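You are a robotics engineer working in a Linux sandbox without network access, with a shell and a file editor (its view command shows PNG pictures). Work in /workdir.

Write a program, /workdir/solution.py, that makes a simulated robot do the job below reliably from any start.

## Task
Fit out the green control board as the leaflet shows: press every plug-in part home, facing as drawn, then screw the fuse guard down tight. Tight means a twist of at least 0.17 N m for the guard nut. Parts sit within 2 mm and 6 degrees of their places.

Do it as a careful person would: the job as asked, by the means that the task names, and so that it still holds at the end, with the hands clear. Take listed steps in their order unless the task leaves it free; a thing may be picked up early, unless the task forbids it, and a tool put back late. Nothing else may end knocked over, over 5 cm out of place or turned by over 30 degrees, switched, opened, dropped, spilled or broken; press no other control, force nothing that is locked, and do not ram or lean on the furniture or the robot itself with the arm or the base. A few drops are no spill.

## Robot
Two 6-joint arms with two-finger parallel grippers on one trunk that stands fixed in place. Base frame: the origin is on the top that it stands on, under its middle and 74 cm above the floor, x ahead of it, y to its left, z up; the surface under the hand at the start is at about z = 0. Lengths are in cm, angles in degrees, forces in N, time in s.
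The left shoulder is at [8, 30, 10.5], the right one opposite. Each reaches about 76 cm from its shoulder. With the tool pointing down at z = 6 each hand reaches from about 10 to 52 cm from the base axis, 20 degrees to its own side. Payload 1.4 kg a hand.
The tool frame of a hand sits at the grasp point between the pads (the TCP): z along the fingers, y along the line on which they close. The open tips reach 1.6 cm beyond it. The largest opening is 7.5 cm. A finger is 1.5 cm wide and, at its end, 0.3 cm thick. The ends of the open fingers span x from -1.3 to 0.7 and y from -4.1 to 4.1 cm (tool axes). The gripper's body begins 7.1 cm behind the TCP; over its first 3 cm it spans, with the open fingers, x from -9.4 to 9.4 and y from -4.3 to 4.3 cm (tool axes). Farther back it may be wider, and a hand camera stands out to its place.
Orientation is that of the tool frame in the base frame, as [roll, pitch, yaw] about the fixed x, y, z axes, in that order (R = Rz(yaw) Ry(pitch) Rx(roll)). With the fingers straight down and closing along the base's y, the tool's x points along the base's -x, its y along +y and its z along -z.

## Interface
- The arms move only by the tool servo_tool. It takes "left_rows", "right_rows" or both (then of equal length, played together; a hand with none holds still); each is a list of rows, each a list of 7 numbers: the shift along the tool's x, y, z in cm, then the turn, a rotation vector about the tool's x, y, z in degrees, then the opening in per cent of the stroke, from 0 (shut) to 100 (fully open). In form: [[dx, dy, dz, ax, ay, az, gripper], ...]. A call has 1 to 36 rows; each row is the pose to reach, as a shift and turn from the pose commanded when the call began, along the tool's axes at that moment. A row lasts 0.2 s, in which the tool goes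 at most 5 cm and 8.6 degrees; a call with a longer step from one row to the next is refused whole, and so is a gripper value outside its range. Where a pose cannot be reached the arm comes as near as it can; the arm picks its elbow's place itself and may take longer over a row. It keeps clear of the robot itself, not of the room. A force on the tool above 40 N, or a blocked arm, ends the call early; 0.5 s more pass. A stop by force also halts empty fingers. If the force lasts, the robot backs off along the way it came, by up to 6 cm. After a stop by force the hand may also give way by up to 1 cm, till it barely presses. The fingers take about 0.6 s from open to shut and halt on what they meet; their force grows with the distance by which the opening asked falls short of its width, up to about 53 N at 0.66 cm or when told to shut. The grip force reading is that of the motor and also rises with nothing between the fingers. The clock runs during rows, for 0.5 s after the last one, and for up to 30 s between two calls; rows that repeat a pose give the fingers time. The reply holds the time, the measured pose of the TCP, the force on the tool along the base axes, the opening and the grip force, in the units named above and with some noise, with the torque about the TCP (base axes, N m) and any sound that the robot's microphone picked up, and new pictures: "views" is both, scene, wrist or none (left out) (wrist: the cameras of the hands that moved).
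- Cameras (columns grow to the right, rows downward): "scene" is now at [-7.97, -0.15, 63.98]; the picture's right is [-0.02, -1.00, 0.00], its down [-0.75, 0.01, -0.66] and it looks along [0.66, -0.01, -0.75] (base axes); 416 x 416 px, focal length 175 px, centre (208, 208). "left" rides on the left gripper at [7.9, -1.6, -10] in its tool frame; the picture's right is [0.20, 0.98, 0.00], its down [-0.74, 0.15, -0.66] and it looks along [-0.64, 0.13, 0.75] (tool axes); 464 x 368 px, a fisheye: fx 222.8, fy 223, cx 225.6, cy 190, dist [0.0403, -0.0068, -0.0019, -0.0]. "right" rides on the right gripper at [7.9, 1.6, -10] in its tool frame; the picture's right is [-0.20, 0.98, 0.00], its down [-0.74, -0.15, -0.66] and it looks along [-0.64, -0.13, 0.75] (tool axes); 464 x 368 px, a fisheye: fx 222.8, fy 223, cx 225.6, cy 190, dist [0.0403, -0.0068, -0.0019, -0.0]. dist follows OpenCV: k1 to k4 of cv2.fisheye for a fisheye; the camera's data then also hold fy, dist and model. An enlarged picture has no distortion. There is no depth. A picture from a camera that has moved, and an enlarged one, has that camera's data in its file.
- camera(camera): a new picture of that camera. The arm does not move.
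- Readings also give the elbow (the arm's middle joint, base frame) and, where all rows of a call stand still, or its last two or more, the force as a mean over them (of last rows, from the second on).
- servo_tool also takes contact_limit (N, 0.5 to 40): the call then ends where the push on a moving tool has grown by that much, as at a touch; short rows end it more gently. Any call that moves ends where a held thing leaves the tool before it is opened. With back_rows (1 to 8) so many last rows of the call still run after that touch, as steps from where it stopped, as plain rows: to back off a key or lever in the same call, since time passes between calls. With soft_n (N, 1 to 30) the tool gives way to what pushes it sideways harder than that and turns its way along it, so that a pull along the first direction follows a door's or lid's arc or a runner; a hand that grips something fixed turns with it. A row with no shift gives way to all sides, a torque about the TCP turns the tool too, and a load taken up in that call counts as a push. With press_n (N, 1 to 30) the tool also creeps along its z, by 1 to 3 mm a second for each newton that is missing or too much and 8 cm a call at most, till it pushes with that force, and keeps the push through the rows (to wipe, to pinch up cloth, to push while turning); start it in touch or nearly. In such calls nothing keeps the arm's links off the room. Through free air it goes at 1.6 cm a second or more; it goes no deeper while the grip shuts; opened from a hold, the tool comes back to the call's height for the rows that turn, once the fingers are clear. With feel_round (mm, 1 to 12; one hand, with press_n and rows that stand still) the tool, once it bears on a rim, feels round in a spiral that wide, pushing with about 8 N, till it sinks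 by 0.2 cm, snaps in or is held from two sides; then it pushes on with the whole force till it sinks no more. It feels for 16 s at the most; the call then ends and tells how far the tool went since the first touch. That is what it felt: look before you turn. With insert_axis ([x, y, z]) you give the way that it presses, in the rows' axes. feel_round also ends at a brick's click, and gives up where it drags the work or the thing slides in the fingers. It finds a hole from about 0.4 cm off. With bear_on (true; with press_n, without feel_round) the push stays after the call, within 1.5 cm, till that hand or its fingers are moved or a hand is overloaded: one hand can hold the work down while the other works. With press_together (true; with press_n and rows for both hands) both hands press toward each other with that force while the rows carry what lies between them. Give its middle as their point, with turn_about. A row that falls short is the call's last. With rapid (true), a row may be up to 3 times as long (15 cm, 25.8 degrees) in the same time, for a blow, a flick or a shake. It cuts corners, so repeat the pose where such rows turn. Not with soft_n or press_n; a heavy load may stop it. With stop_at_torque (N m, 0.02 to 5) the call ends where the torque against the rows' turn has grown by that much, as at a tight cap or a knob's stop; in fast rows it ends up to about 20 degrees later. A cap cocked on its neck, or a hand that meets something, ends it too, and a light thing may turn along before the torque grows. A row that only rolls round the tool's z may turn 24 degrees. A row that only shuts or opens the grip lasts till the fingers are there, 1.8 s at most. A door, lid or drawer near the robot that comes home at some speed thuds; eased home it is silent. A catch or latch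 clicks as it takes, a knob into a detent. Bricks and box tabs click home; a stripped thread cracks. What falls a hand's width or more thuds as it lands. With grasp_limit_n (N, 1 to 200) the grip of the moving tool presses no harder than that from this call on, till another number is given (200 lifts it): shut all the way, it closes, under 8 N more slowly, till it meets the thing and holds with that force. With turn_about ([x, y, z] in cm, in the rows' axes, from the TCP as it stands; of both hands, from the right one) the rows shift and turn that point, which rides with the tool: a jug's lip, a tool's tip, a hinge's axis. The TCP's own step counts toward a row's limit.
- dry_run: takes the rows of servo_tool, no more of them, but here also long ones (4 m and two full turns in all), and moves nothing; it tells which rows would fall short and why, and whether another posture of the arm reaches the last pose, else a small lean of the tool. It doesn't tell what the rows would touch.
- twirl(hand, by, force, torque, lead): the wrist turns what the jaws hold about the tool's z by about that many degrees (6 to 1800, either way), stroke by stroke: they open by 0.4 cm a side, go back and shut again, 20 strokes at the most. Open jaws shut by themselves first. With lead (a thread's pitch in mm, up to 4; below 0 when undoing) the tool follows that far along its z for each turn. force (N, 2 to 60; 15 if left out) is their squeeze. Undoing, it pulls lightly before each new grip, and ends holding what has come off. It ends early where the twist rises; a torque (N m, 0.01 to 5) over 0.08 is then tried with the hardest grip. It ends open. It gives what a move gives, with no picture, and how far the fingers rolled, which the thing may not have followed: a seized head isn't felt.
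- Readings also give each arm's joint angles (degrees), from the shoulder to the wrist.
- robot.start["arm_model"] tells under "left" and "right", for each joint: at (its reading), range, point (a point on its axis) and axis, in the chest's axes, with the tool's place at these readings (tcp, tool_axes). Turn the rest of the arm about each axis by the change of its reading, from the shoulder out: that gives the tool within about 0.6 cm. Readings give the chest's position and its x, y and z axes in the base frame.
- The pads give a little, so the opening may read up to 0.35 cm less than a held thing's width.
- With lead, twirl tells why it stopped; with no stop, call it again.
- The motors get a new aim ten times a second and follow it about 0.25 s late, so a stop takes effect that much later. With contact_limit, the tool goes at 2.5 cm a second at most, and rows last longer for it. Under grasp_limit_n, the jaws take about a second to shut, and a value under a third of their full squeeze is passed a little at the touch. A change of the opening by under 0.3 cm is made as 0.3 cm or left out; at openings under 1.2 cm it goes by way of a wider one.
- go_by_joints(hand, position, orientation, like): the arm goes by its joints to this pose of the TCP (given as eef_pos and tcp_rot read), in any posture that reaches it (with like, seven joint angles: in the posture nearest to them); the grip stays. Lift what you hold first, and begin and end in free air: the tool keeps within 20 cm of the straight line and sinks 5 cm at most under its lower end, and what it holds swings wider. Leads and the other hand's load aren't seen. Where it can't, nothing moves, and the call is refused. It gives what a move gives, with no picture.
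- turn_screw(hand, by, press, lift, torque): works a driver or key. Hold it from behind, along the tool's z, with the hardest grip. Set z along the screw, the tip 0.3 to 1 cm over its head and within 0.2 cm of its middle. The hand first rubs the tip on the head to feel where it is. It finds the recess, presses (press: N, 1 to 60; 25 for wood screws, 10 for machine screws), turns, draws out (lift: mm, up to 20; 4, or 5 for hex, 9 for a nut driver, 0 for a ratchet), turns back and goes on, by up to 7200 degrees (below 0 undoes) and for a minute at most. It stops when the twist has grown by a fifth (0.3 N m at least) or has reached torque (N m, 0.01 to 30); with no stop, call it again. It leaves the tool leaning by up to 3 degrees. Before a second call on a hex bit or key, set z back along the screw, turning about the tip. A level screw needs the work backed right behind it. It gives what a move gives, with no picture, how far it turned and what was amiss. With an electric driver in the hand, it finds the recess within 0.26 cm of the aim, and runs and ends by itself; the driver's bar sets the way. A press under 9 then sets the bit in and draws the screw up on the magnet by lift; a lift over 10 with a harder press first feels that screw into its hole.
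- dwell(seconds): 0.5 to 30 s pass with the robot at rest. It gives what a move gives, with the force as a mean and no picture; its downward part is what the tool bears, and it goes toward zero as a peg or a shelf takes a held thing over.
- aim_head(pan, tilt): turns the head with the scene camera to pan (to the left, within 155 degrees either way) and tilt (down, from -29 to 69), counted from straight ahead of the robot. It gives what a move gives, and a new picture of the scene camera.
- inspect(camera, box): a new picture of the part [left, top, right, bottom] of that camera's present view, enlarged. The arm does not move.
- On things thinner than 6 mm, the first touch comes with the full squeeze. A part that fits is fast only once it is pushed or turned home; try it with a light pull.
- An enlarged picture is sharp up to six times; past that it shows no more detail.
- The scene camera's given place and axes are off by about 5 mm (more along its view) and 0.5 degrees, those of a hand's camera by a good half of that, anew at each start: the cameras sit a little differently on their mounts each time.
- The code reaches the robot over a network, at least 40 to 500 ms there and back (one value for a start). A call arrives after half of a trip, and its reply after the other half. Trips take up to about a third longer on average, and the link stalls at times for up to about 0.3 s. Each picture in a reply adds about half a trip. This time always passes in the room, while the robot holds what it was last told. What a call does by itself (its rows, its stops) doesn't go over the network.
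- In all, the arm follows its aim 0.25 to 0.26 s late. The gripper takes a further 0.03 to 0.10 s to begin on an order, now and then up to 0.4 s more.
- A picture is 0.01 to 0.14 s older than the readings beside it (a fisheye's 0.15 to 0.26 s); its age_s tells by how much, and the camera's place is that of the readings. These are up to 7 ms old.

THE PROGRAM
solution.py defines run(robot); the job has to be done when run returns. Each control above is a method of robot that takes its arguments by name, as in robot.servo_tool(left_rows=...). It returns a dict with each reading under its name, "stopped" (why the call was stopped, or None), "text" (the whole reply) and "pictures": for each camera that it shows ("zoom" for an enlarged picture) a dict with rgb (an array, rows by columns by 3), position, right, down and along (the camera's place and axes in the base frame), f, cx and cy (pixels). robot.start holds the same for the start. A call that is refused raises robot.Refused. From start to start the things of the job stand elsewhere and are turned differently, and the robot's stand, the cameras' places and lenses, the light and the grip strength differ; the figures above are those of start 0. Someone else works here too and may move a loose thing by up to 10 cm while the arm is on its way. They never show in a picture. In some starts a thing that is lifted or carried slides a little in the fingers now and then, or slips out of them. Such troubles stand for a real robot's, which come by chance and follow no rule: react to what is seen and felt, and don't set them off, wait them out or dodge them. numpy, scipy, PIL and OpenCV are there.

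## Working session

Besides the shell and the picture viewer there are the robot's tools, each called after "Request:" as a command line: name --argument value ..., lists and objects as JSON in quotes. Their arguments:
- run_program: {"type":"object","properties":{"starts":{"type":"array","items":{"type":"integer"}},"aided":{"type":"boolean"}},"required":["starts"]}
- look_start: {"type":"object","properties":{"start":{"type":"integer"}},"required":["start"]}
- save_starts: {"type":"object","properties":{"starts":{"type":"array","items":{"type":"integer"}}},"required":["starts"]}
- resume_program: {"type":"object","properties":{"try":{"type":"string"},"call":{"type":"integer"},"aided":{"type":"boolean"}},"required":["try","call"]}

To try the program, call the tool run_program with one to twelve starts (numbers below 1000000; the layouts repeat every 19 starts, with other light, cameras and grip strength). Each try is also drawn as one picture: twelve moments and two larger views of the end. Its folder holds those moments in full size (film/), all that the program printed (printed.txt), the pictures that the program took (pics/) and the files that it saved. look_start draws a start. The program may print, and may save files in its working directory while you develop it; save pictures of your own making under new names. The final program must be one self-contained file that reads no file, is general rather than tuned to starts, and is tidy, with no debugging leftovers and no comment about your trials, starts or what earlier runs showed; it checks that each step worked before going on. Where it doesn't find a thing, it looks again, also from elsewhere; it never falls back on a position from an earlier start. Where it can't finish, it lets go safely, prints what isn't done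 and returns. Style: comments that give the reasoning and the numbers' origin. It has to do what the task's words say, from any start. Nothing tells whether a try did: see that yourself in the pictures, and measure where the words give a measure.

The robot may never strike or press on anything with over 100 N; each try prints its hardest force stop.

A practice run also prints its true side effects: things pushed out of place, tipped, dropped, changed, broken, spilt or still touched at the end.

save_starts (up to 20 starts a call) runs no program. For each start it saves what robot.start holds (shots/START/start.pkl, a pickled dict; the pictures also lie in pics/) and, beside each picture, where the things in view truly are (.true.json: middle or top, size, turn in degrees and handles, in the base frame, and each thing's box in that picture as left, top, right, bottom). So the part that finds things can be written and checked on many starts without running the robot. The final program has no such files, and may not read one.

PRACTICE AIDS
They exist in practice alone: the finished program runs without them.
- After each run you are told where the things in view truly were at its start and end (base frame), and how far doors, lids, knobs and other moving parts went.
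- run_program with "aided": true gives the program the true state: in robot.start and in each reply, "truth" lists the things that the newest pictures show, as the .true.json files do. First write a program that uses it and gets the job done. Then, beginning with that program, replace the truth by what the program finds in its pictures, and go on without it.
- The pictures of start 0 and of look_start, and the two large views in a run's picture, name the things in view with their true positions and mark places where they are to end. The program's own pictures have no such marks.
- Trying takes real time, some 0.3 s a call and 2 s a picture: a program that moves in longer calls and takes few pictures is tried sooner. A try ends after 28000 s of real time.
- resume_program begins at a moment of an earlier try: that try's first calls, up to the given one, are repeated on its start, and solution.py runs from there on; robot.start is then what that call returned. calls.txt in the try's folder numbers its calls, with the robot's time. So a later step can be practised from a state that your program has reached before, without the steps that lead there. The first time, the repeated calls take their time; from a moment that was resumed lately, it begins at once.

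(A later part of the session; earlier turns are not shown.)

View /workdir/runs/002_start1/pics/000_scene.png

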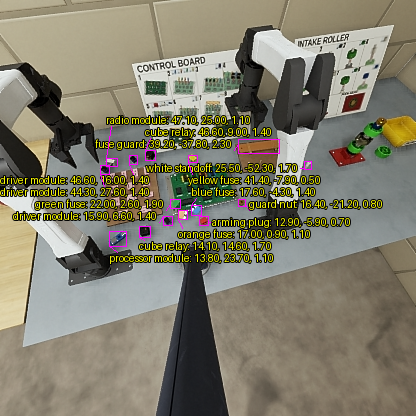

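```bash
cd /workdir; cat > solution.py <<'EOF'
import numpy as np
def run(robot):
    r = robot.inspect(camera="scene", box=[165,130,270,200])
    print(r["text"])
    print({k:(v.shape if hasattr(v,'shape') else v) for k,v in r["pictures"]["zoom"].items()})
    r = robot.inspect(camera="scene", box=[168,132,218,168])
    r = robot.inspect(camera="scene", box=[215,132,265,168])
    r = robot.inspect(camera="scene", box=[168,164,218,200])
    r = robot.inspect(camera="scene", box=[215,164,265,200])
    r = robot.inspect(camera="scene", box=[182,200,252,270])
    r = robot.inspect(camera="scene", box=[112,195,182,265])
    r = robot.inspect(camera="scene", box=[245,200,315,270])
    r = robot.inspect(camera="scene", box=[100,120,320,300])
    r = robot.inspect(camera="left", box=[30,60,130,160])
    r = robot.inspect(camera="left", box=[0,0,464,368])
    print(r["text"])
    print({k:(v.shape if hasattr(v,'shape') else v) for k,v in r["pictures"]["zoom"].items()})
    print([m for m in dir(robot) if not m.startswith('_')])
EOF
python3 - <<'EOF'
import json
for s in range(19):
    d=json.load(open(f'/workdir/shots/{s}/pics/000_scene.true.json'))
    print('---',s)
    for t in d['things']:
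        print('  ',t['name'],t['centre'],t['size'],t['yaw'],t['tilt'])
EOF
```

```text
--- 0
   white standoff [26.8, -15.4, 2.3] [1.3, 1.3, 3.4] -126.0 0
   white standoff [22.6, -35.7, 1.7] [1.3, 1.3, 3.4] 45.0 0
   fuse guard [36.6, -30.4, 2.3] [20.0, 4.2, 0.4] -90.0 0
   yellow fuse [51.9, 21.3, 0.5] [0.9, 2.9, 2.9] 101.0 90
   green fuse [41.6, 41.1, 0.5] [0.9, 2.9, 2.9] 111.0 90
   orange fuse [48.4, -11.3, 0.5] [0.9, 2.9, 2.9] -171.0 90
   blue fuse [43.6, 9.9, 0.5] [0.9, 2.9, 2.9] 146.0 90
   driver module [48.0, 30.3, 1.3] [2.0, 2.6, 2.7] -1.0 61
   driver module [25.8, 38.4, 1.4] [2.0, 2.6, 2.7] -159.0 180
   driver module [50.7, 29.2, 1.4] [2.0, 2.6, 2.7] -169.0 180
   cube relay [27.7, 35.3, 1.8] [2.8, 2.8, 3.3] 89.0 34
   cube relay [48.7, 12.1, 1.7] [2.8, 2.8, 3.3] 96.0 0
   processor module [19.2, 11.9, 1.1] [5.7, 2.2, 2.2] 144.0 0
   radio module [42.3, 0.7, 1.1] [3.4, 2.2, 3.8] -52.0 90
   arming plug [51.0, -1.1, 0.7] [2.6, 1.4, 3.5] 114.0 90
   guard nut [44.3, -23.0, 0.8] [2.3, 2.3, 1.5] -16.0 0
--- 1
   white standoff [25.5, -52.3, 1.7] [1.3, 1.3, 3.4] 65.0 0
   fuse guard [39.2, -37.8, 2.3] [20.0, 4.2, 0.4] -95.0 0
   yellow fuse [41.4, -7.9, 0.5] [0.9, 2.9, 2.9] 122.0 90
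   green fuse [22.0, 2.6, 1.9] [0.9, 2.9, 2.9] 107.0 90
   orange fuse [17.0, 0.9, 1.1] [0.9, 2.9, 2.9] 180.0 78
   blue fuse [17.6, -4.3, 1.4] [0.9, 2.9, 2.9] -180.0 113
   driver module [15.9, 6.6, 1.4] [2.0, 2.6, 2.7] -62.0 180
   driver module [46.6, 16.0, 1.4] [2.0, 2.6, 2.7] -54.0 180
   driver module [44.3, 27.6, 1.4] [2.0, 2.6, 2.7] -32.0 180
   cube relay [46.6, 9.0, 1.4] [2.8, 2.8, 3.3] -141.0 90
   cube relay [14.1, 14.6, 1.7] [2.8, 2.8, 3.3] 91.0 180
   processor module [13.8, 23.7, 1.1] [5.7, 2.2, 2.2] 117.0 0
   radio module [47.1, 25.0, 1.1] [3.4, 2.2, 3.8] -116.0 90
   arming plug [12.9, -5.9, 0.7] [2.6, 1.4, 3.5] -76.0 90
   guard nut [16.4, -21.2, 0.8] [2.3, 2.3, 1.5] 109.0 0
   guard nut [31.0, -22.3, 1.0] [2.3, 2.3, 1.5] 151.0 48
--- 2
   white standoff [41.9, -12.8, 1.7] [1.3, 1.3, 3.4] -21.0 0
   white standoff [39.9, -35.7, 1.7] [1.3, 1.3, 3.4] -35.0 0
   fuse guard [25.8, -49.7, 2.3] [20.0, 4.2, 0.4] -110.0 0
   yellow fuse [47.1, 18.1, 0.5] [0.9, 2.9, 2.9] 20.0 90
   green fuse [30.3, -4.0, 0.5] [0.9, 2.9, 2.9] 67.0 90
   orange fuse [39.9, -29.5, 0.5] [0.9, 2.9, 2.9] -2.0 90
   blue fuse [29.0, -11.8, 2.5] [0.9, 2.9, 2.9] 102.0 90
   driver module [41.5, -3.8, 1.4] [2.0, 2.6, 2.7] 42.0 180
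   driver module [32.4, 21.2, 1.4] [2.0, 2.6, 2.7] -146.0 180
   driver module [37.4, -10.1, 1.0] [2.0, 2.6, 2.7] -154.0 98
   cube relay [39.8, 7.3, 3.0] [2.8, 2.8, 3.3] -131.0 0
   cube relay [13.9, 12.6, 1.7] [2.8, 2.8, 3.3] 24.0 0
   processor module [16.5, 19.3, 1.1] [5.7, 2.2, 2.2] -90.0 0
   radio module [42.7, -18.7, 1.1] [3.4, 2.2, 3.8] 150.0 90
   arming plug [15.7, -24.9, 0.7] [2.6, 1.4, 3.5] -45.0 90
   guard nut [36.2, -23.3, 0.8] [2.3, 2.3, 1.5] 89.0 4
--- 3
   white standoff [43.1, 15.6, 1.7] [1.3, 1.3, 3.4] 72.0 0
   white standoff [35.7, -32.6, 1.7] [1.3, 1.3, 3.4] -44.0 0
   fuse guard [36.6, -20.4, 2.3] [20.0, 4.2, 0.4] -90.0 0
   yellow fuse [58.3, 31.8, 0.5] [0.9, 2.9, 2.9] -55.0 90
   green fuse [29.9, 25.4, 1.6] [0.9, 2.9, 2.9] -54.0 90
   orange fuse [46.3, -1.4, 0.5] [0.9, 2.9, 2.9] 13.0 90
   blue fuse [38.3, 17.2, 1.9] [0.9, 2.9, 2.9] 103.0 90
   driver module [52.4, 15.9, 1.4] [2.0, 2.6, 2.7] 53.0 180
   driver module [47.5, 22.3, 1.4] [2.0, 2.6, 2.7] 48.0 180
   driver module [22.2, 37.0, 1.4] [2.0, 2.6, 2.7] 79.0 180
   cube relay [30.0, 21.0, 1.8] [2.8, 2.8, 3.3] 55.0 23
   cube relay [21.7, 24.5, 1.4] [2.8, 2.8, 3.3] -63.0 90
   processor module [24.4, 21.2, 1.1] [5.7, 2.2, 2.2] 164.0 0
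   radio module [50.5, 8.4, 1.1] [3.4, 2.2, 3.8] -140.0 90
   arming plug [39.8, 35.4, 1.8] [2.6, 1.4, 3.5] 74.0 90
   guard nut [42.7, -24.6, 0.8] [2.3, 2.3, 1.5] 124.0 0
--- 4
   white standoff [43.3, -11.9, 1.7] [1.3, 1.3, 3.4] 168.0 0
   fuse guard [34.5, -25.9, 2.3] [20.0, 4.2, 0.4] -100.0 0
   yellow fuse [39.2, 29.4, 1.6] [0.9, 2.9, 2.9] 90.0 90
   green fuse [19.2, 18.1, 0.5] [0.9, 2.9, 2.9] -169.0 90
   orange fuse [20.0, -3.9, 0.5] [0.9, 2.9, 2.9] 101.0 90
   blue fuse [21.0, 2.7, 0.5] [0.9, 2.9, 2.9] -87.0 90
   driver module [19.8, 25.9, 1.4] [2.0, 2.6, 2.7] 28.0 180
   driver module [37.1, 16.6, 2.4] [2.0, 2.6, 2.7] -29.0 93
   driver module [45.9, 7.8, 1.4] [2.0, 2.6, 2.7] 41.0 180
   cube relay [34.5, 35.7, 2.8] [2.8, 2.8, 3.3] -168.0 6
   cube relay [23.8, 45.5, 1.7] [2.8, 2.8, 3.3] 166.0 0
   processor module [50.5, 38.1, 1.1] [5.7, 2.2, 2.2] 68.0 0
   radio module [28.1, 1.7, 3.3] [3.4, 2.2, 3.8] -167.0 0
   arming plug [45.4, -0.8, 0.7] [2.6, 1.4, 3.5] -96.0 90
   guard nut [21.0, -35.7, 0.8] [2.3, 2.3, 1.5] -70.0 0
   guard nut [43.0, -6.8, 0.8] [2.3, 2.3, 1.5] -112.0 0
--- 5
   white standoff [22.6, -32.4, 1.7] [1.3, 1.3, 3.4] -104.0 0
   fuse guard [34.2, -38.2, 2.3] [20.0, 4.2, 0.4] -94.0 0
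   yellow fuse [48.3, -12.3, 0.5] [0.9, 2.9, 2.9] -82.0 90
   green fuse [31.7, 20.7, 1.8] [0.9, 2.9, 2.9] 160.0 61
   orange fuse [42.2, 14.6, 1.6] [0.9, 2.9, 2.9] -128.0 90
   blue fuse [17.7, 11.2, 0.5] [0.9, 2.9, 2.9] -82.0 90
   driver module [16.9, -2.2, 1.4] [2.0, 2.6, 2.7] -146.0 180
   driver module [31.2, 7.4, 1.3] [2.0, 2.6, 2.7] -3.0 128
   driver module [34.6, -12.0, 2.4] [2.0, 2.6, 2.7] 6.0 98
   cube relay [43.3, -1.9, 1.7] [2.8, 2.8, 3.3] 54.0 0
   cube relay [48.3, 4.5, 1.7] [2.8, 2.8, 3.3] -177.0 0
   processor module [21.8, -8.5, 1.8] [5.7, 2.2, 2.2] 21.0 28
   radio module [52.6, 27.8, 1.1] [3.4, 2.2, 3.8] 50.0 90
   arming plug [17.3, 18.4, 0.7] [2.6, 1.4, 3.5] -20.0 90
   guard nut [44.0, -42.0, 0.8] [2.3, 2.3, 1.5] -164.0 0
   guard nut [26.8, -25.4, 0.8] [2.3, 2.3, 1.5] 17.0 0
--- 6
   white standoff [44.1, -24.4, 1.7] [1.3, 1.3, 3.4] 121.0 0
   white standoff [13.2, -54.0, 2.8] [1.3, 1.3, 3.4] -42.0 0
   fuse guard [22.2, -47.0, 2.3] [20.0, 4.2, 0.4] -94.0 0
   yellow fuse [43.5, -7.7, 0.5] [0.9, 2.9, 2.9] 139.0 90
   green fuse [17.5, 10.8, 0.5] [0.9, 2.9, 2.9] -168.0 90
   orange fuse [36.1, -30.7, 0.6] [0.9, 2.9, 2.9] 0.0 95
   blue fuse [24.3, -1.5, 1.6] [0.9, 2.9, 2.9] -95.0 90
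   driver module [25.8, -6.0, 1.6] [2.0, 2.6, 2.7] -7.0 98
   driver module [44.5, 7.4, 1.4] [2.0, 2.6, 2.7] -80.0 180
   driver module [38.3, -16.6, 1.4] [2.0, 2.6, 2.7] -103.0 180
   cube relay [41.9, 20.5, 1.7] [2.8, 2.8, 3.3] -25.0 0
   cube relay [17.5, 5.7, 1.7] [2.8, 2.8, 3.3] -76.0 0
   processor module [31.9, 19.8, 1.1] [5.7, 2.2, 2.2] 22.0 0
   radio module [44.5, -15.8, 1.1] [3.4, 2.2, 3.8] 72.0 90
   arming plug [31.2, 8.7, 3.2] [2.6, 1.4, 3.5] -7.0 0
   guard nut [30.8, -30.4, 1.5] [2.3, 2.3, 1.5] 145.0 13
--- 7
   white standoff [24.8, -33.8, 1.7] [1.3, 1.3, 3.4] 103.0 0
   white standoff [13.8, -20.5, 1.7] [1.3, 1.3, 3.4] -61.0 0
   fuse guard [36.5, -18.5, 2.3] [20.0, 4.2, 0.4] -89.0 0
   yellow fuse [23.9, 10.6, 2.1] [0.9, 2.9, 2.9] 0.0 63
   green fuse [20.8, 17.3, 1.9] [0.9, 2.9, 2.9] 179.0 90
   orange fuse [43.3, 28.8, 1.6] [0.9, 2.9, 2.9] 5.0 90
   blue fuse [31.6, 19.5, 1.1] [0.9, 2.9, 2.9] 100.0 90
   driver module [45.8, 22.1, 1.4] [2.0, 2.6, 2.7] 83.0 180
   driver module [26.2, 20.5, 1.4] [2.0, 2.6, 2.7] -81.0 180
   driver module [37.7, 10.8, 1.0] [2.0, 2.6, 2.7] -164.0 98
   cube relay [16.7, 25.9, 1.7] [2.8, 2.8, 3.3] 54.0 0
   processor module [36.3, 48.8, 1.1] [5.7, 2.2, 2.2] -24.0 0
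   radio module [26.9, 45.1, 1.1] [3.4, 2.2, 3.8] 173.0 90
   arming plug [37.8, 6.7, 0.7] [2.6, 1.4, 3.5] 54.0 90
   guard nut [39.0, 0.5, 1.1] [2.3, 2.3, 1.5] 85.0 90
   guard nut [25.9, -8.5, 1.9] [2.3, 2.3, 1.5] 63.0 0
--- 8
   white standoff [19.4, -39.1, 1.7] [1.3, 1.3, 3.4] -117.0 0
   fuse guard [31.6, -35.4, 2.3] [20.0, 4.2, 0.4] -90.0 0
   yellow fuse [43.7, 19.9, 0.5] [0.9, 2.9, 2.9] 17.0 90
   green fuse [41.0, 29.3, 1.0] [0.9, 2.9, 2.9] 70.0 90
   orange fuse [46.4, 12.8, 0.5] [0.9, 2.9, 2.9] 100.0 90
   blue fuse [27.3, 6.4, 1.0] [0.9, 2.9, 2.9] -90.0 71
   driver module [42.5, 3.9, 1.4] [2.0, 2.6, 2.7] -112.0 180
   driver module [15.8, 24.7, 1.4] [2.0, 2.6, 2.7] 16.0 180
   driver module [18.8, 6.6, 1.4] [2.0, 2.6, 2.7] -176.0 180
   cube relay [19.2, -6.0, 3.1] [2.8, 2.8, 3.3] 103.0 0
   cube relay [33.2, 2.4, 3.1] [2.8, 2.8, 3.3] -5.0 0
   processor module [16.3, 7.9, 1.1] [5.7, 2.2, 2.2] -113.0 0
   radio module [37.0, 14.1, 2.2] [3.4, 2.2, 3.8] 177.0 90
   arming plug [31.0, 19.2, 2.3] [2.6, 1.4, 3.5] 83.0 52
   guard nut [25.9, -22.7, 0.8] [2.3, 2.3, 1.5] -86.0 0
   guard nut [23.6, -48.6, 0.8] [2.3, 2.3, 1.5] 97.0 0
--- 9
   white standoff [42.2, -35.2, 1.7] [1.3, 1.3, 3.4] 122.0 0
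   white standoff [34.5, -45.6, 1.7] [1.3, 1.3, 3.4] -112.0 0
   fuse guard [32.3, -31.7, 2.3] [20.0, 4.2, 0.4] -101.0 0
   yellow fuse [47.2, 6.8, 0.5] [0.9, 2.9, 2.9] -25.0 90
   green fuse [44.6, 11.2, 0.5] [0.9, 2.9, 2.9] 177.0 90
   orange fuse [30.8, 18.7, 1.6] [0.9, 2.9, 2.9] -35.0 90
   blue fuse [28.3, 22.4, 1.6] [0.9, 2.9, 2.9] -31.0 90
   driver module [50.6, 29.0, 1.4] [2.0, 2.6, 2.7] 71.0 180
   driver module [24.9, 11.8, 1.4] [2.0, 2.6, 2.7] 76.0 180
   driver module [36.7, 34.3, 1.4] [2.0, 2.6, 2.7] -8.0 180
   cube relay [29.3, 10.8, 1.6] [2.8, 2.8, 3.3] 98.0 66
   cube relay [45.3, -4.0, 1.7] [2.8, 2.8, 3.3] -10.0 0
   processor module [19.1, 22.2, 1.1] [5.7, 2.2, 2.2] -45.0 0
   radio module [17.7, 9.1, 1.1] [3.4, 2.2, 3.8] 6.0 90
   arming plug [48.5, 31.9, 1.3] [2.6, 1.4, 3.5] -19.0 90
   guard nut [40.8, -17.4, 0.8] [2.3, 2.3, 1.5] 15.0 3
--- 10
   white standoff [24.0, -18.9, 1.7] [1.3, 1.3, 3.4] 150.0 0
   white standoff [34.8, -9.7, 2.8] [1.3, 1.3, 3.4] -119.0 0
   fuse guard [38.8, -12.8, 2.3] [20.0, 4.2, 0.4] -104.0 0
   green fuse [55.9, 55.5, 0.5] [0.9, 2.9, 2.9] 10.0 90
   orange fuse [35.4, 59.8, 0.5] [0.9, 2.9, 2.9] 87.0 90
   blue fuse [10.0, 46.0, 0.5] [0.9, 2.9, 2.9] 63.0 90
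   driver module [18.4, 32.9, 1.4] [2.0, 2.6, 2.7] -169.0 180
   driver module [37.0, 28.2, 2.1] [2.0, 2.6, 2.7] 74.0 85
   driver module [28.7, 15.9, 2.4] [2.0, 2.6, 2.7] 101.0 98
   cube relay [40.0, 55.3, 1.4] [2.8, 2.8, 3.3] 146.0 90
   cube relay [48.8, 46.5, 1.7] [2.8, 2.8, 3.3] 115.0 0
   processor module [50.8, 23.6, 1.1] [5.7, 2.2, 2.2] -93.0 0
   radio module [25.5, 42.1, 2.2] [3.4, 2.2, 3.8] 39.0 90
   arming plug [50.3, 40.6, 0.7] [2.6, 1.4, 3.5] 117.0 90
   guard nut [49.4, 11.6, 0.8] [2.3, 2.3, 1.5] 172.0 0
   guard nut [26.5, 0.4, 0.8] [2.3, 2.3, 1.5] 38.0 180
--- 11
   white standoff [43.8, -15.0, 1.7] [1.3, 1.3, 3.4] -64.0 0
   white standoff [42.0, -8.9, 1.7] [1.3, 1.3, 3.4] -94.0 0
   fuse guard [39.4, -30.5, 2.3] [20.0, 4.2, 0.4] -92.0 0
   yellow fuse [39.4, 3.6, 1.9] [0.9, 2.9, 2.9] 20.0 90
   green fuse [45.8, -3.7, 0.5] [0.9, 2.9, 2.9] -120.0 90
   orange fuse [42.5, -13.0, 0.5] [0.9, 2.9, 2.9] -170.0 90
   blue fuse [50.3, 12.8, 0.5] [0.9, 2.9, 2.9] 10.0 90
   driver module [21.9, 7.4, 1.4] [2.0, 2.6, 2.7] 177.0 69
   driver module [47.6, 3.0, 1.4] [2.0, 2.6, 2.7] -16.0 180
   driver module [29.1, 14.2, 2.1] [2.0, 2.6, 2.7] -167.0 98
   cube relay [32.7, 34.8, 1.4] [2.8, 2.8, 3.3] -149.0 90
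   cube relay [32.3, 8.4, 2.3] [2.8, 2.8, 3.3] -164.0 0
   processor module [17.5, 10.0, 1.1] [5.7, 2.2, 2.2] 119.0 0
   radio module [44.8, 10.9, 1.1] [3.4, 2.2, 3.8] -166.0 90
   arming plug [42.7, 36.2, 0.7] [2.6, 1.4, 3.5] -105.0 90
   guard nut [46.8, -9.9, 0.8] [2.3, 2.3, 1.5] 143.0 0
--- 12
   white standoff [43.3, -28.5, 1.7] [1.3, 1.3, 3.4] -44.0 0
   white standoff [41.7, -22.4, 1.7] [1.3, 1.3, 3.4] -100.0 0
   fuse guard [34.7, -52.7, 2.3] [20.0, 4.2, 0.4] -91.0 0
   yellow fuse [27.5, -10.5, 1.1] [0.9, 2.9, 2.9] -85.0 90
   green fuse [10.0, -12.1, 0.5] [0.9, 2.9, 2.9] -71.0 90
   orange fuse [22.6, -31.2, 1.4] [0.9, 2.9, 2.9] 180.0 105
   blue fuse [11.9, 3.3, 0.5] [0.9, 2.9, 2.9] 147.0 90
   driver module [35.6, 2.3, 2.5] [2.0, 2.6, 2.7] 90.0 0
   driver module [27.4, 3.2, 2.1] [2.0, 2.6, 2.7] -16.0 98
   driver module [44.9, -21.4, 1.4] [2.0, 2.6, 2.7] -159.0 180
   cube relay [20.4, -6.9, 1.7] [2.8, 2.8, 3.3] -105.0 0
   cube relay [28.8, 17.6, 1.7] [2.8, 2.8, 3.3] 37.0 0
   processor module [23.3, 13.8, 1.0] [5.7, 2.2, 2.2] 2.0 78
   radio module [20.6, -12.8, 1.2] [3.4, 2.2, 3.8] -119.0 152
   arming plug [48.5, 9.9, 0.7] [2.6, 1.4, 3.5] -23.0 90
   guard nut [20.3, -36.1, 0.8] [2.3, 2.3, 1.5] -141.0 0
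--- 13
   white standoff [25.3, -29.0, 1.7] [1.3, 1.3, 3.4] 170.0 0
   fuse guard [37.0, -31.4, 2.3] [20.0, 4.2, 0.4] -98.0 0
   yellow fuse [57.0, 29.3, 0.5] [0.9, 2.9, 2.9] 27.0 90
   green fuse [33.5, 8.2, 1.3] [0.9, 2.9, 2.9] 90.0 101
   orange fuse [19.8, 11.7, 0.5] [0.9, 2.9, 2.9] -57.0 90
   blue fuse [36.2, 25.8, 1.6] [0.9, 2.9, 2.9] 161.0 90
   driver module [17.9, 23.7, 1.4] [2.0, 2.6, 2.7] 106.0 180
   driver module [20.4, 24.6, 1.4] [2.0, 2.6, 2.7] -171.0 180
   driver module [33.1, 37.3, 1.4] [2.0, 2.6, 2.7] 154.0 180
   cube relay [24.8, 10.6, 1.6] [2.8, 2.8, 3.3] -89.0 67
   cube relay [49.6, 32.6, 1.7] [2.8, 2.8, 3.3] -86.0 0
   processor module [46.8, 10.2, 1.1] [5.7, 2.2, 2.2] -100.0 0
   radio module [20.1, 2.1, 1.1] [3.4, 2.2, 3.8] 22.0 90
   arming plug [22.3, 17.2, 0.7] [2.6, 1.4, 3.5] 114.0 90
   guard nut [42.6, -14.2, 0.8] [2.3, 2.3, 1.5] -17.0 0
   guard nut [46.9, -20.1, 0.8] [2.3, 2.3, 1.5] 135.0 0
--- 14
   white standoff [41.8, -27.9, 1.7] [1.3, 1.3, 3.4] 18.0 0
   fuse guard [41.3, -41.3, 2.3] [20.0, 4.2, 0.4] -85.0 0
   yellow fuse [35.2, -2.5, 1.9] [0.9, 2.9, 2.9] 90.0 110
   green fuse [10.9, -10.4, 0.5] [0.9, 2.9, 2.9] 178.0 90
   orange fuse [32.5, 26.1, 1.0] [0.9, 2.9, 2.9] 84.0 90
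   blue fuse [49.5, -9.0, 0.5] [0.9, 2.9, 2.9] 104.0 90
   driver module [43.0, -17.5, 1.2] [2.0, 2.6, 2.7] -140.0 118
   driver module [51.2, 25.7, 1.3] [2.0, 2.6, 2.7] 36.0 98
   driver module [45.1, -23.9, 1.4] [2.0, 2.6, 2.7] -70.0 180
   cube relay [21.2, 5.9, 1.7] [2.8, 2.8, 3.3] -17.0 0
   cube relay [48.7, -14.8, 1.7] [2.8, 2.8, 3.3] 72.0 0
   processor module [23.4, 18.8, 1.6] [5.7, 2.2, 2.2] 167.0 69
   radio module [44.6, -3.2, 1.1] [3.4, 2.2, 3.8] -10.0 90
   arming plug [27.2, 0.7, 1.0] [2.6, 1.4, 3.5] 93.0 90
   guard nut [20.2, -21.5, 0.8] [2.3, 2.3, 1.5] 179.0 180
   guard board [37.8, -41.6, 1.2] [21.0, 15.0, 2.3] -85.0 0
--- 15
   white standoff [31.3, -28.1, 1.7] [1.3, 1.3, 3.4] 16.0 0
   white standoff [48.4, -11.6, 1.7] [1.3, 1.3, 3.4] 65.0 0
   fuse guard [32.8, -41.0, 2.3] [20.0, 4.2, 0.4] -92.0 0
   yellow fuse [34.3, 25.8, 1.6] [0.9, 2.9, 2.9] 134.0 90
   green fuse [46.4, -3.3, 0.5] [0.9, 2.9, 2.9] -135.0 90
   orange fuse [33.2, 2.0, 0.5] [0.9, 2.9, 2.9] 139.0 90
   blue fuse [56.7, 15.9, 0.5] [0.9, 2.9, 2.9] 4.0 90
   driver module [51.3, 10.5, 1.4] [2.0, 2.6, 2.7] 23.0 180
   driver module [24.7, 2.2, 1.3] [2.0, 2.6, 2.7] -163.0 98
   driver module [16.7, 4.2, 1.4] [2.0, 2.6, 2.7] 120.0 180
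   cube relay [20.4, -2.3, 1.7] [2.8, 2.8, 3.3] -102.0 0
   cube relay [16.3, 27.4, 1.7] [2.8, 2.8, 3.3] 54.0 0
   processor module [22.8, 16.7, 2.3] [5.7, 2.2, 2.2] 169.0 5
   radio module [41.8, -12.5, 2.0] [3.4, 2.2, 3.8] 169.0 26
   arming plug [34.9, -21.3, 2.1] [2.6, 1.4, 3.5] 179.0 90
   guard nut [47.0, -16.4, 0.8] [2.3, 2.3, 1.5] -7.0 0
--- 16
   white standoff [25.4, -62.1, 1.7] [1.3, 1.3, 3.4] -111.0 0
   white standoff [45.8, -33.4, 1.7] [1.3, 1.3, 3.4] -151.0 0
   fuse guard [36.6, -50.4, 2.3] [20.0, 4.2, 0.4] -90.0 0
   yellow fuse [45.5, -24.0, 0.5] [0.9, 2.9, 2.9] -156.0 90
   green fuse [33.1, -0.4, 1.7] [0.9, 2.9, 2.9] 89.0 73
   orange fuse [54.4, 15.5, 0.5] [0.9, 2.9, 2.9] -145.0 90
   blue fuse [5.5, -7.1, 0.5] [0.9, 2.9, 2.9] -29.0 90
   driver module [45.1, -20.9, 1.4] [2.0, 2.6, 2.7] 101.0 180
   driver module [30.8, -6.8, 2.1] [2.0, 2.6, 2.7] 134.0 98
   driver module [20.2, 13.1, 1.4] [2.0, 2.6, 2.7] 37.0 180
   cube relay [21.8, -2.9, 1.7] [2.8, 2.8, 3.3] 28.0 0
   cube relay [43.7, -16.4, 1.7] [2.8, 2.8, 3.3] -89.0 0
   processor module [53.5, 6.3, 1.1] [5.7, 2.2, 2.2] 47.0 0
   radio module [18.4, -19.3, 1.1] [3.4, 2.2, 3.8] 123.0 90
   arming plug [21.6, -9.1, 0.7] [2.6, 1.4, 3.5] 133.0 90
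   guard nut [46.6, -38.0, 0.8] [2.3, 2.3, 1.5] 128.0 0
--- 17
   white standoff [44.4, -8.8, 1.7] [1.3, 1.3, 3.4] 77.0 0
   fuse guard [39.6, -27.4, 2.3] [20.0, 4.2, 0.4] -100.0 0
   yellow fuse [46.6, -1.8, 0.5] [0.9, 2.9, 2.9] 74.0 90
   green fuse [46.9, 10.8, 0.5] [0.9, 2.9, 2.9] -152.0 90
   orange fuse [49.2, -10.0, 0.5] [0.9, 2.9, 2.9] 131.0 90
   blue fuse [34.4, 5.3, 2.5] [0.9, 2.9, 2.9] -90.0 75
   driver module [25.1, 40.2, 1.2] [2.0, 2.6, 2.7] 38.0 118
   driver module [41.6, 22.6, 2.1] [2.0, 2.6, 2.7] -112.0 98
   driver module [17.9, 22.2, 1.4] [2.0, 2.6, 2.7] 177.0 180
   cube relay [27.3, 15.9, 1.6] [2.8, 2.8, 3.3] 12.0 54
   cube relay [30.3, 40.7, 1.4] [2.8, 2.8, 3.3] -177.0 90
   processor module [35.2, 43.2, 1.1] [5.7, 2.2, 2.2] -9.0 0
   radio module [53.5, 30.2, 1.1] [3.4, 2.2, 3.8] 54.0 90
   guard nut [19.9, -1.3, 0.8] [2.3, 2.3, 1.5] -47.0 0
   guard nut [27.0, -42.4, 0.8] [2.3, 2.3, 1.5] -175.0 0
   module board [35.5, 27.7, 1.1] [19.6, 22.4, 2.1] -90.0 0
--- 18
   white standoff [21.9, -23.3, 1.7] [1.3, 1.3, 3.4] 81.0 0
   white standoff [43.4, -26.4, 1.7] [1.3, 1.3, 3.4] -23.0 0
   fuse guard [35.8, -33.9, 2.3] [20.0, 4.2, 0.4] -93.0 0
   yellow fuse [38.7, 9.5, 1.1] [0.9, 2.9, 2.9] -92.0 90
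   green fuse [46.4, 13.2, 1.6] [0.9, 2.9, 2.9] -24.0 90
   orange fuse [59.6, 28.4, 0.5] [0.9, 2.9, 2.9] -77.0 90
   blue fuse [40.1, -3.6, 1.9] [0.9, 2.9, 2.9] 17.0 90
   driver module [20.7, 9.9, 1.4] [2.0, 2.6, 2.7] -10.0 180
   driver module [34.3, 11.3, 1.0] [2.0, 2.6, 2.7] -81.0 98
   driver module [28.8, 2.5, 2.4] [2.0, 2.6, 2.7] 74.0 98
   cube relay [48.0, 2.4, 1.7] [2.8, 2.8, 3.3] -57.0 0
   cube relay [24.1, 9.1, 2.3] [2.8, 2.8, 3.3] -90.0 0
   processor module [46.4, 36.2, 1.1] [5.7, 2.2, 2.2] 104.0 0
   radio module [41.7, 38.4, 1.1] [3.4, 2.2, 3.8] 85.0 90
   arming plug [21.3, -1.5, 1.3] [2.6, 1.4, 3.5] -43.0 90
   guard nut [29.4, -19.5, 0.8] [2.3, 2.3, 1.5] -48.0 180
```

Request:
run_program --starts '[0]' --aided true

```text
start 0: the program ran to its end; ended at 5 s after 11 calls; force stops 0; side effects: none; picture: runs/003_start0/film.png
truly, at the start (base frame, cm): white standoff middle [26.8, -15.4, 2.3], turned -126.0 degrees; white standoff middle [22.6, -35.7, 1.7], turned 45.0 degrees; fuse guard middle [36.6, -30.4, 2.3], turned -90.0 degrees; yellow fuse middle [51.9, 21.3, 0.5], turned 101.0 degrees; green fuse middle [41.6, 41.1, 0.5], turned 111.0 degrees; orange fuse middle [48.4, -11.3, 0.5], turned -171.0 degrees; blue fuse middle [43.6, 9.9, 0.5], turned 146.0 degrees; driver module middle [48.0, 30.3, 1.3], turned -1.0 degrees; driver module middle [25.8, 38.4, 1.4], turned -159.0 degrees; driver module middle [50.7, 29.2, 1.4], turned -169.0 degrees; cube relay middle [27.7, 35.3, 1.8], turned 89.0 degrees; cube relay middle [48.7, 12.1, 1.7], turned 96.0 degrees; processor module middle [19.2, 11.9, 1.1], turned 144.0 degrees; radio module middle [42.3, 0.7, 1.1], turned -52.0 degrees; arming plug middle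 [51.0, -1.1, 0.7], turned 114.0 degrees; guard nut middle [44.3, -23.0, 0.8], turned -16.0 degrees
truly, at the end (base frame, cm): white standoff middle [26.8, -15.4, 2.3], turned -126.0 degrees; white standoff middle [22.6, -35.7, 1.7], turned 45.0 degrees; fuse guard middle [36.6, -30.4, 2.3], turned -90.0 degrees; yellow fuse middle [51.9, 21.3, 0.5], turned 101.0 degrees; green fuse middle [41.6, 41.1, 0.5], turned 111.0 degrees; orange fuse middle [48.4, -11.3, 0.5], turned -171.0 degrees; blue fuse middle [43.6, 9.9, 0.5], turned 146.0 degrees; driver module middle [48.0, 30.3, 1.3], turned -1.0 degrees; driver module middle [25.8, 38.4, 1.4], turned -159.0 degrees; driver module middle [50.7, 29.2, 1.4], turned -169.0 degrees; cube relay middle [27.7, 35.3, 1.8], turned 89.0 degrees; cube relay middle [48.7, 12.1, 1.7], turned 96.0 degrees; processor module middle [19.2, 11.9, 1.1], turned 144.0 degrees; radio module middle [42.3, 0.7, 1.1], turned -52.0 degrees; arming plug middle [51.0, -1.1, 0.7], turned 114.0 degrees; guard nut middle [44.3, -23.0, 0.8], turned -16.0 degrees
3.96 times; it has an f, cx and cy of its own
{'position': (3,), 'right': (3,), 'down': (3,), 'along': (3,), 'f': 692.4, 'cx': 170.4, 'cy': 378.4, 'age_s': 0.024, 'rgb': (416, 416, 3)}
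0.49 times; it has an f, cx and cy of its own
{'position': (3,), 'right': (3,), 'down': (3,), 'along': (3,), 'f': 108.2, 'cx': 231.8, 'cy': 231.8, 'age_s': 0.182, 'rgb': (464, 464, 3)}
['Refused', 'start']
```

```bash
cd /workdir; ls -R runs/003_start0; cat runs/003_start0/calls.txt; cat runs/003_start0/printed.txt | head -40
```

```text
runs/003_start0:
calls.txt
film
film.png
pics
printed.txt
solution.py

runs/003_start0/film:
00_0s.png
01_0s.png
02_0s.png
03_0s.png
04_0s.png
05_0s.png
06_5s.png
07_5s.png
08_5s.png
09_5s.png
10_5s.png
11_5s.png

runs/003_start0/pics:
000_left.json
000_left.png
000_right.json
000_right.png
000_scene.json
000_scene.png
001_zoom.json
001_zoom.png
002_zoom.json
002_zoom.png
003_zoom.json
003_zoom.png
004_zoom.json
004_zoom.png
005_zoom.json
005_zoom.png
006_zoom.json
006_zoom.png
007_zoom.json
007_zoom.png
008_zoom.json
008_zoom.png
009_zoom.json
009_zoom.png
010_zoom.json
010_zoom.png
011_zoom.json
011_zoom.png
1 0.2 s inspect
2 0.6 s inspect
3 1.0 s inspect
4 1.4 s inspect
5 1.9 s inspect
6 2.3 s inspect
7 2.7 s inspect
8 3.1 s inspect
9 3.5 s inspect
10 4.0 s inspect
11 4.4 s inspect
3.96 times; it has an f, cx and cy of its own
{'position': (3,), 'right': (3,), 'down': (3,), 'along': (3,), 'f': 692.4, 'cx': 170.4, 'cy': 378.4, 'age_s': 0.024, 'rgb': (416, 416, 3)}
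0.49 times; it has an f, cx and cy of its own
{'position': (3,), 'right': (3,), 'down': (3,), 'along': (3,), 'f': 108.2, 'cx': 231.8, 'cy': 231.8, 'age_s': 0.182, 'rgb': (464, 464, 3)}
['Refused', 'start']
```

View /workdir/runs/003_start0/film.png

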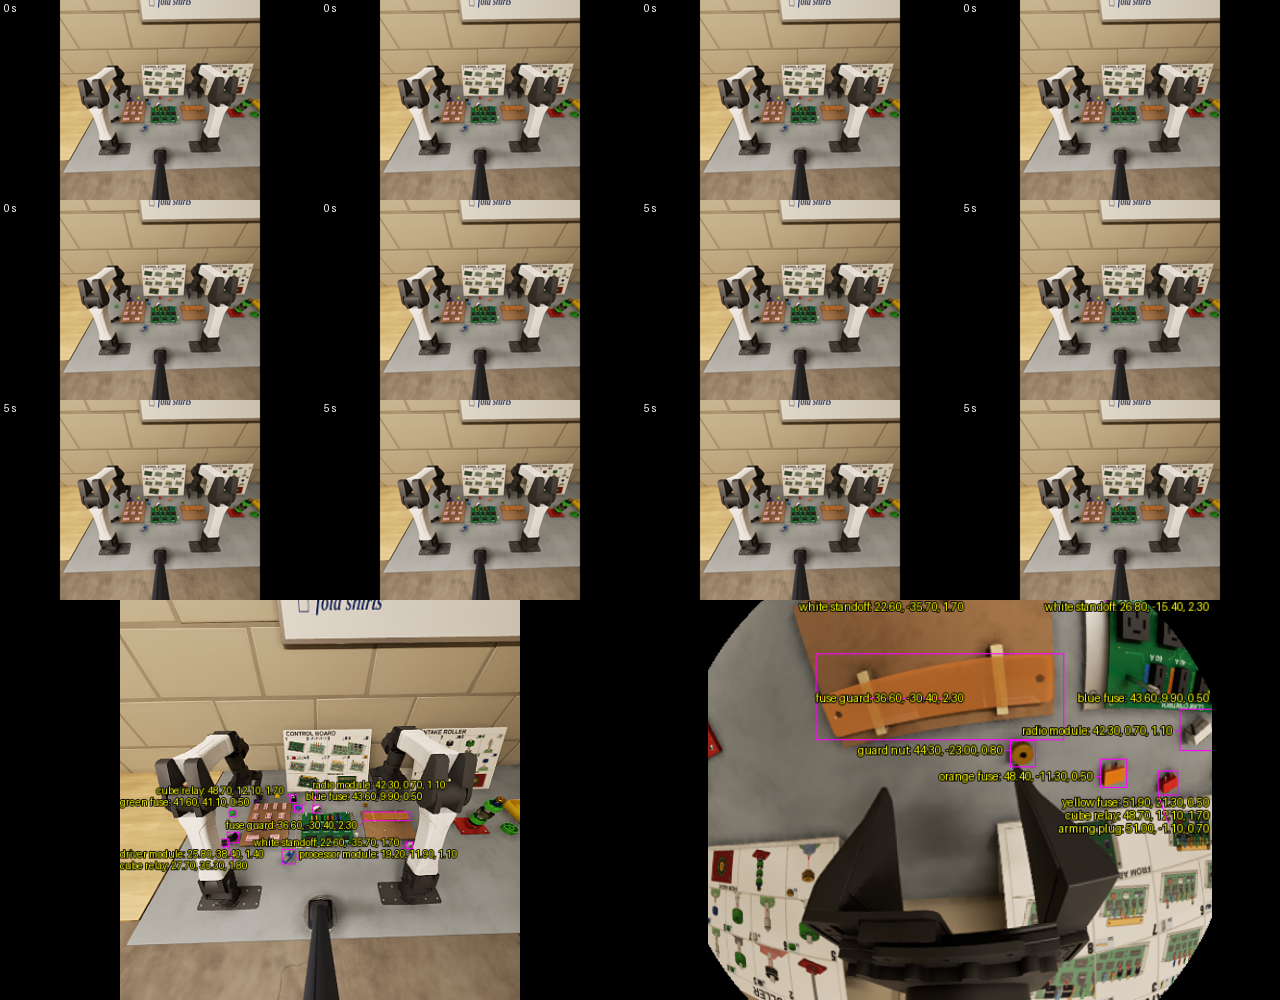

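```bash
cd /workdir; mkdir -p tmp; cat > mont.py <<'EOF'
import sys, cv2, numpy as np
def mont(files, out, cols=3, scale=1.0, label=True):
    ims=[]
    for f in files:
        im=cv2.imread(f) if isinstance(f,str) else f
        if scale!=1: im=cv2.resize(im,None,fx=scale,fy=scale,interpolation=cv2.INTER_CUBIC if scale>1 else cv2.INTER_AREA)
        if label and isinstance(f,str):
            im=im.copy(); cv2.putText(im,f.split('/')[-1][:-4],(3,14),0,0.45,(0,255,255),1)
        ims.append(im)
    h=max(i.shape[0] for i in ims); w=max(i.shape[1] for i in ims)
    rows=(len(ims)+cols-1)//cols
    M=np.zeros((rows*h,cols*w,3),np.uint8)
    for k,i in enumerate(ims):
        M[(k//cols)*h:(k//cols)*h+i.shape[0],(k%cols)*w:(k%cols)*w+i.shape[1]]=i
    cv2.imwrite(out,M)
if __name__=='__main__':
    mont(sys.argv[4:],sys.argv[1],int(sys.argv[2]),float(sys.argv[3]))
EOF
P=runs/003_start0/pics; python3 mont.py tmp/a.png 2 1.7 $P/002_zoom.png $P/003_zoom.png $P/004_zoom.png $P/005_zoom.png; python3 mont.py tmp/b.png 3 1.3 $P/001_zoom.png $P/006_zoom.png $P/007_zoom.png $P/008_zoom.png $P/009_zoom.png $P/010_zoom.png
```

```text
(no output)
```

View /workdir/tmp/a.png

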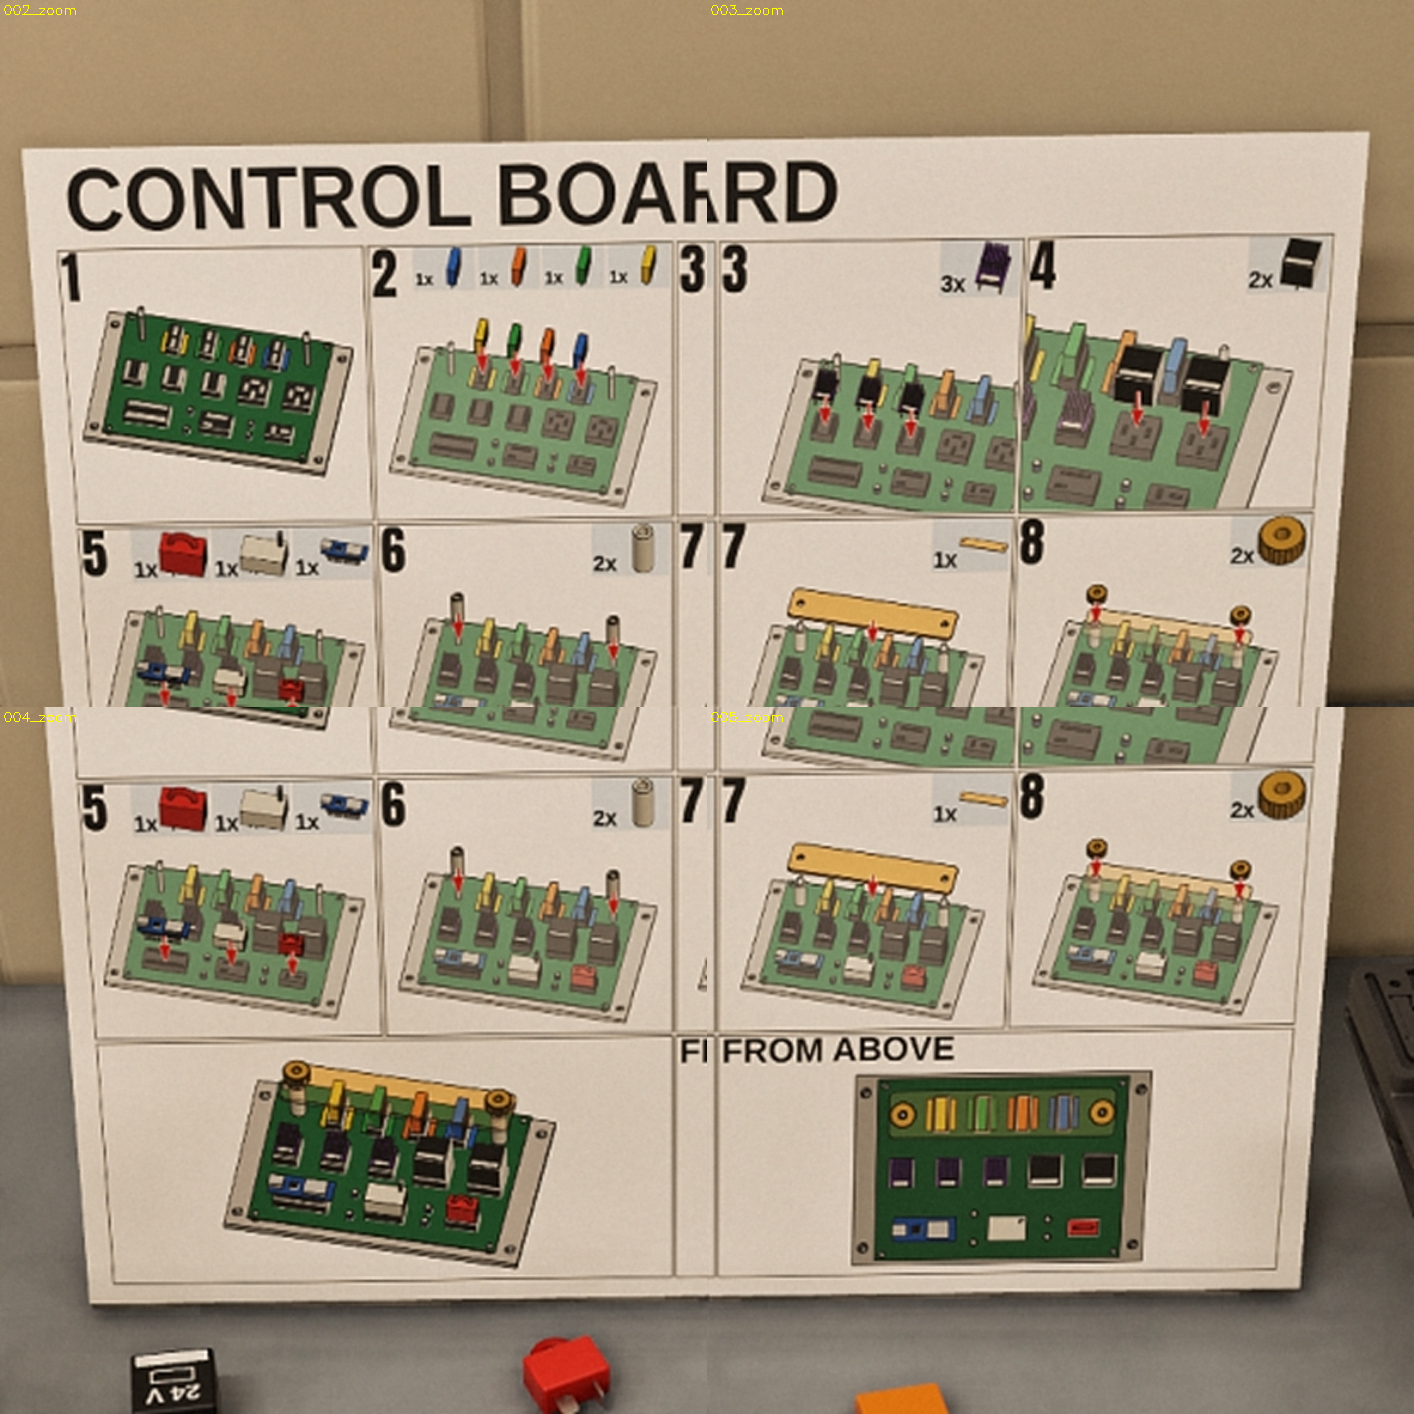

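View /workdir/tmp/b.png

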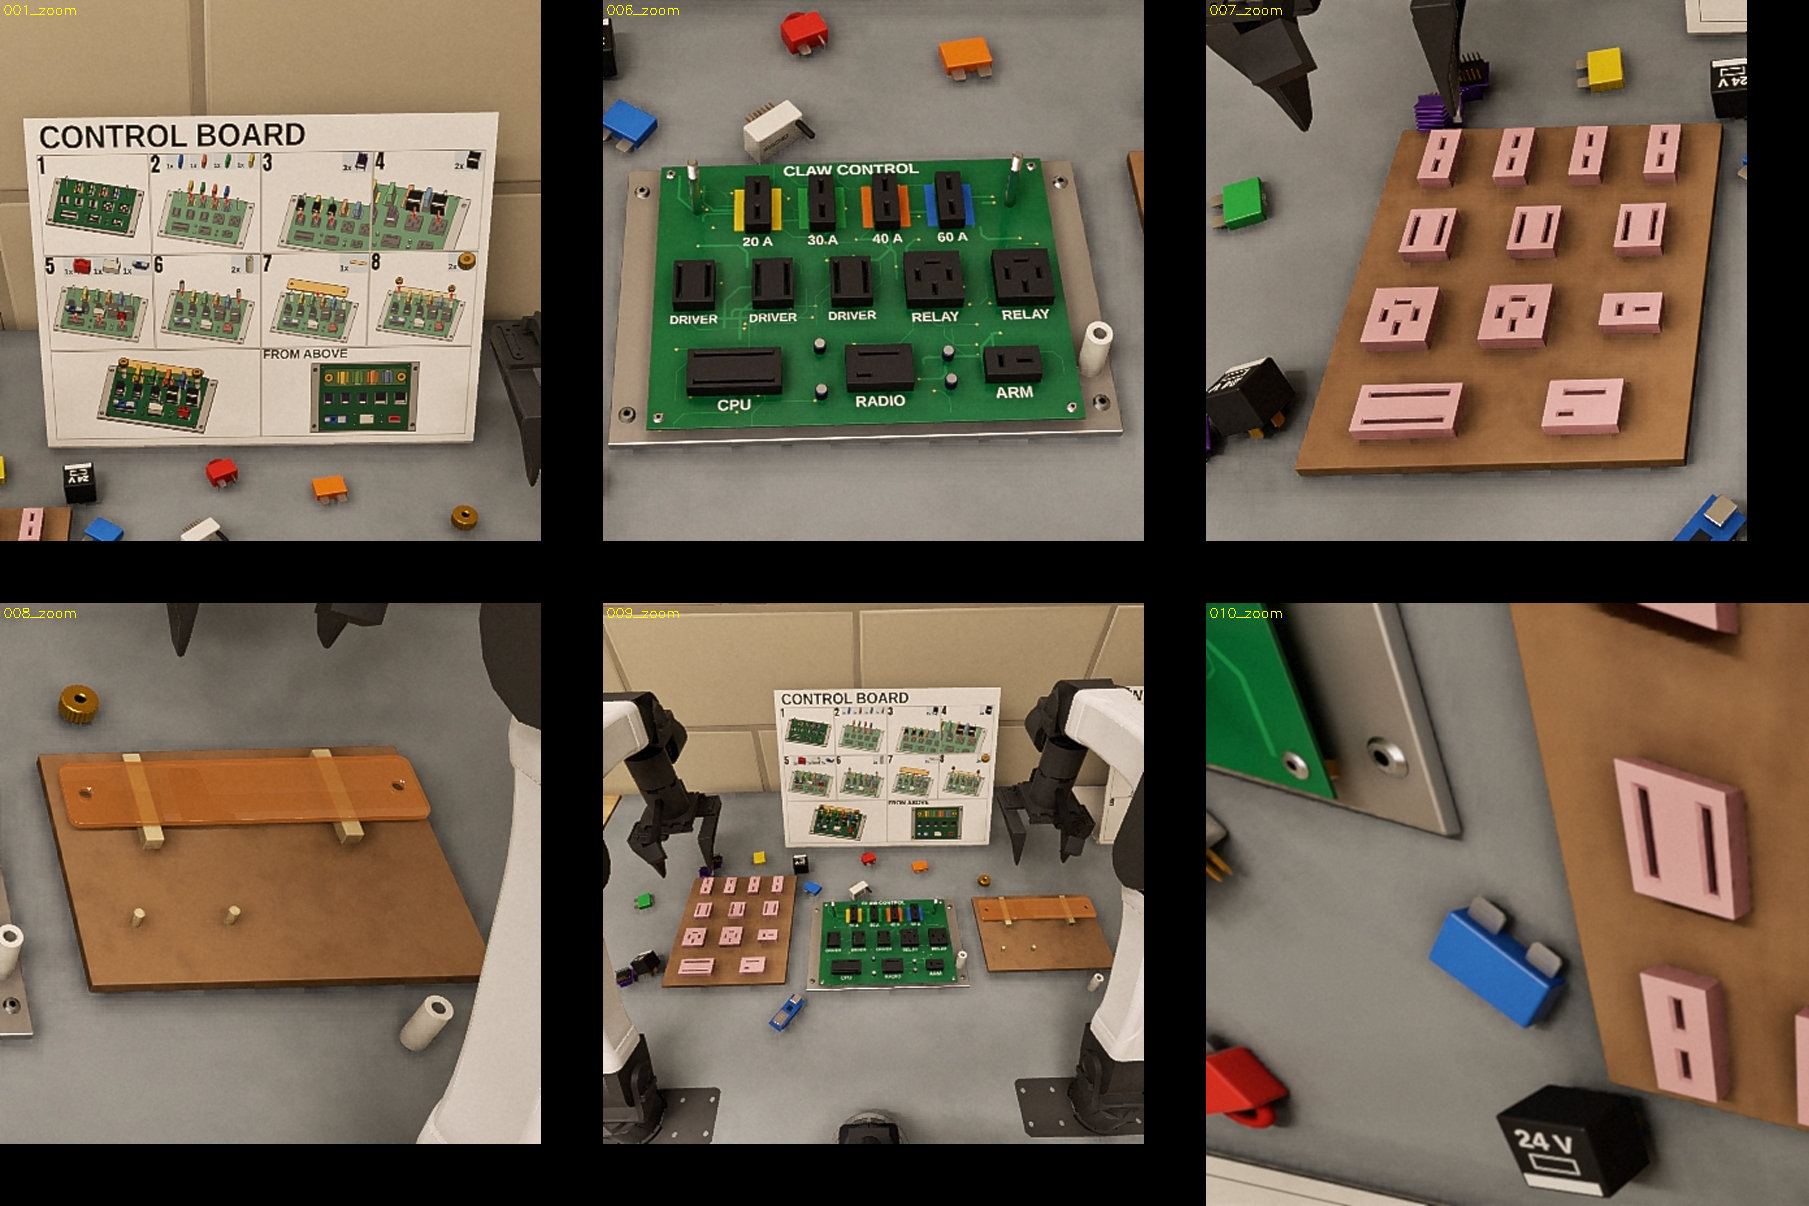

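```bash
cd /workdir; cat > solution.py <<'EOF'
import numpy as np, time, os
def run(robot):
    t0=time.time()
    print(os.getcwd(), os.cpu_count(), t0)
    r = robot.aim_head(pan=0, tilt=58)
    print(time.time()-t0, r["text"][:1500])
    r = robot.inspect(camera="scene", box=[90,120,210,240])
    print(time.time()-t0)
    r = robot.inspect(camera="scene", box=[206,120,326,240])
    print(time.time()-t0)
    r = robot.inspect(camera="scene", box=[148,80,268,200])
    print(time.time()-t0)
    r = robot.dwell(seconds=5)
    print(time.time()-t0)
    r = robot.servo_tool(left_rows=[[0,0,-0.3*i,0,0,0,100] for i in range(1,37)])
    print(time.time()-t0)
    print(r.keys())
    print(r.get("truth"))
EOF
```

```text
(no output)
```

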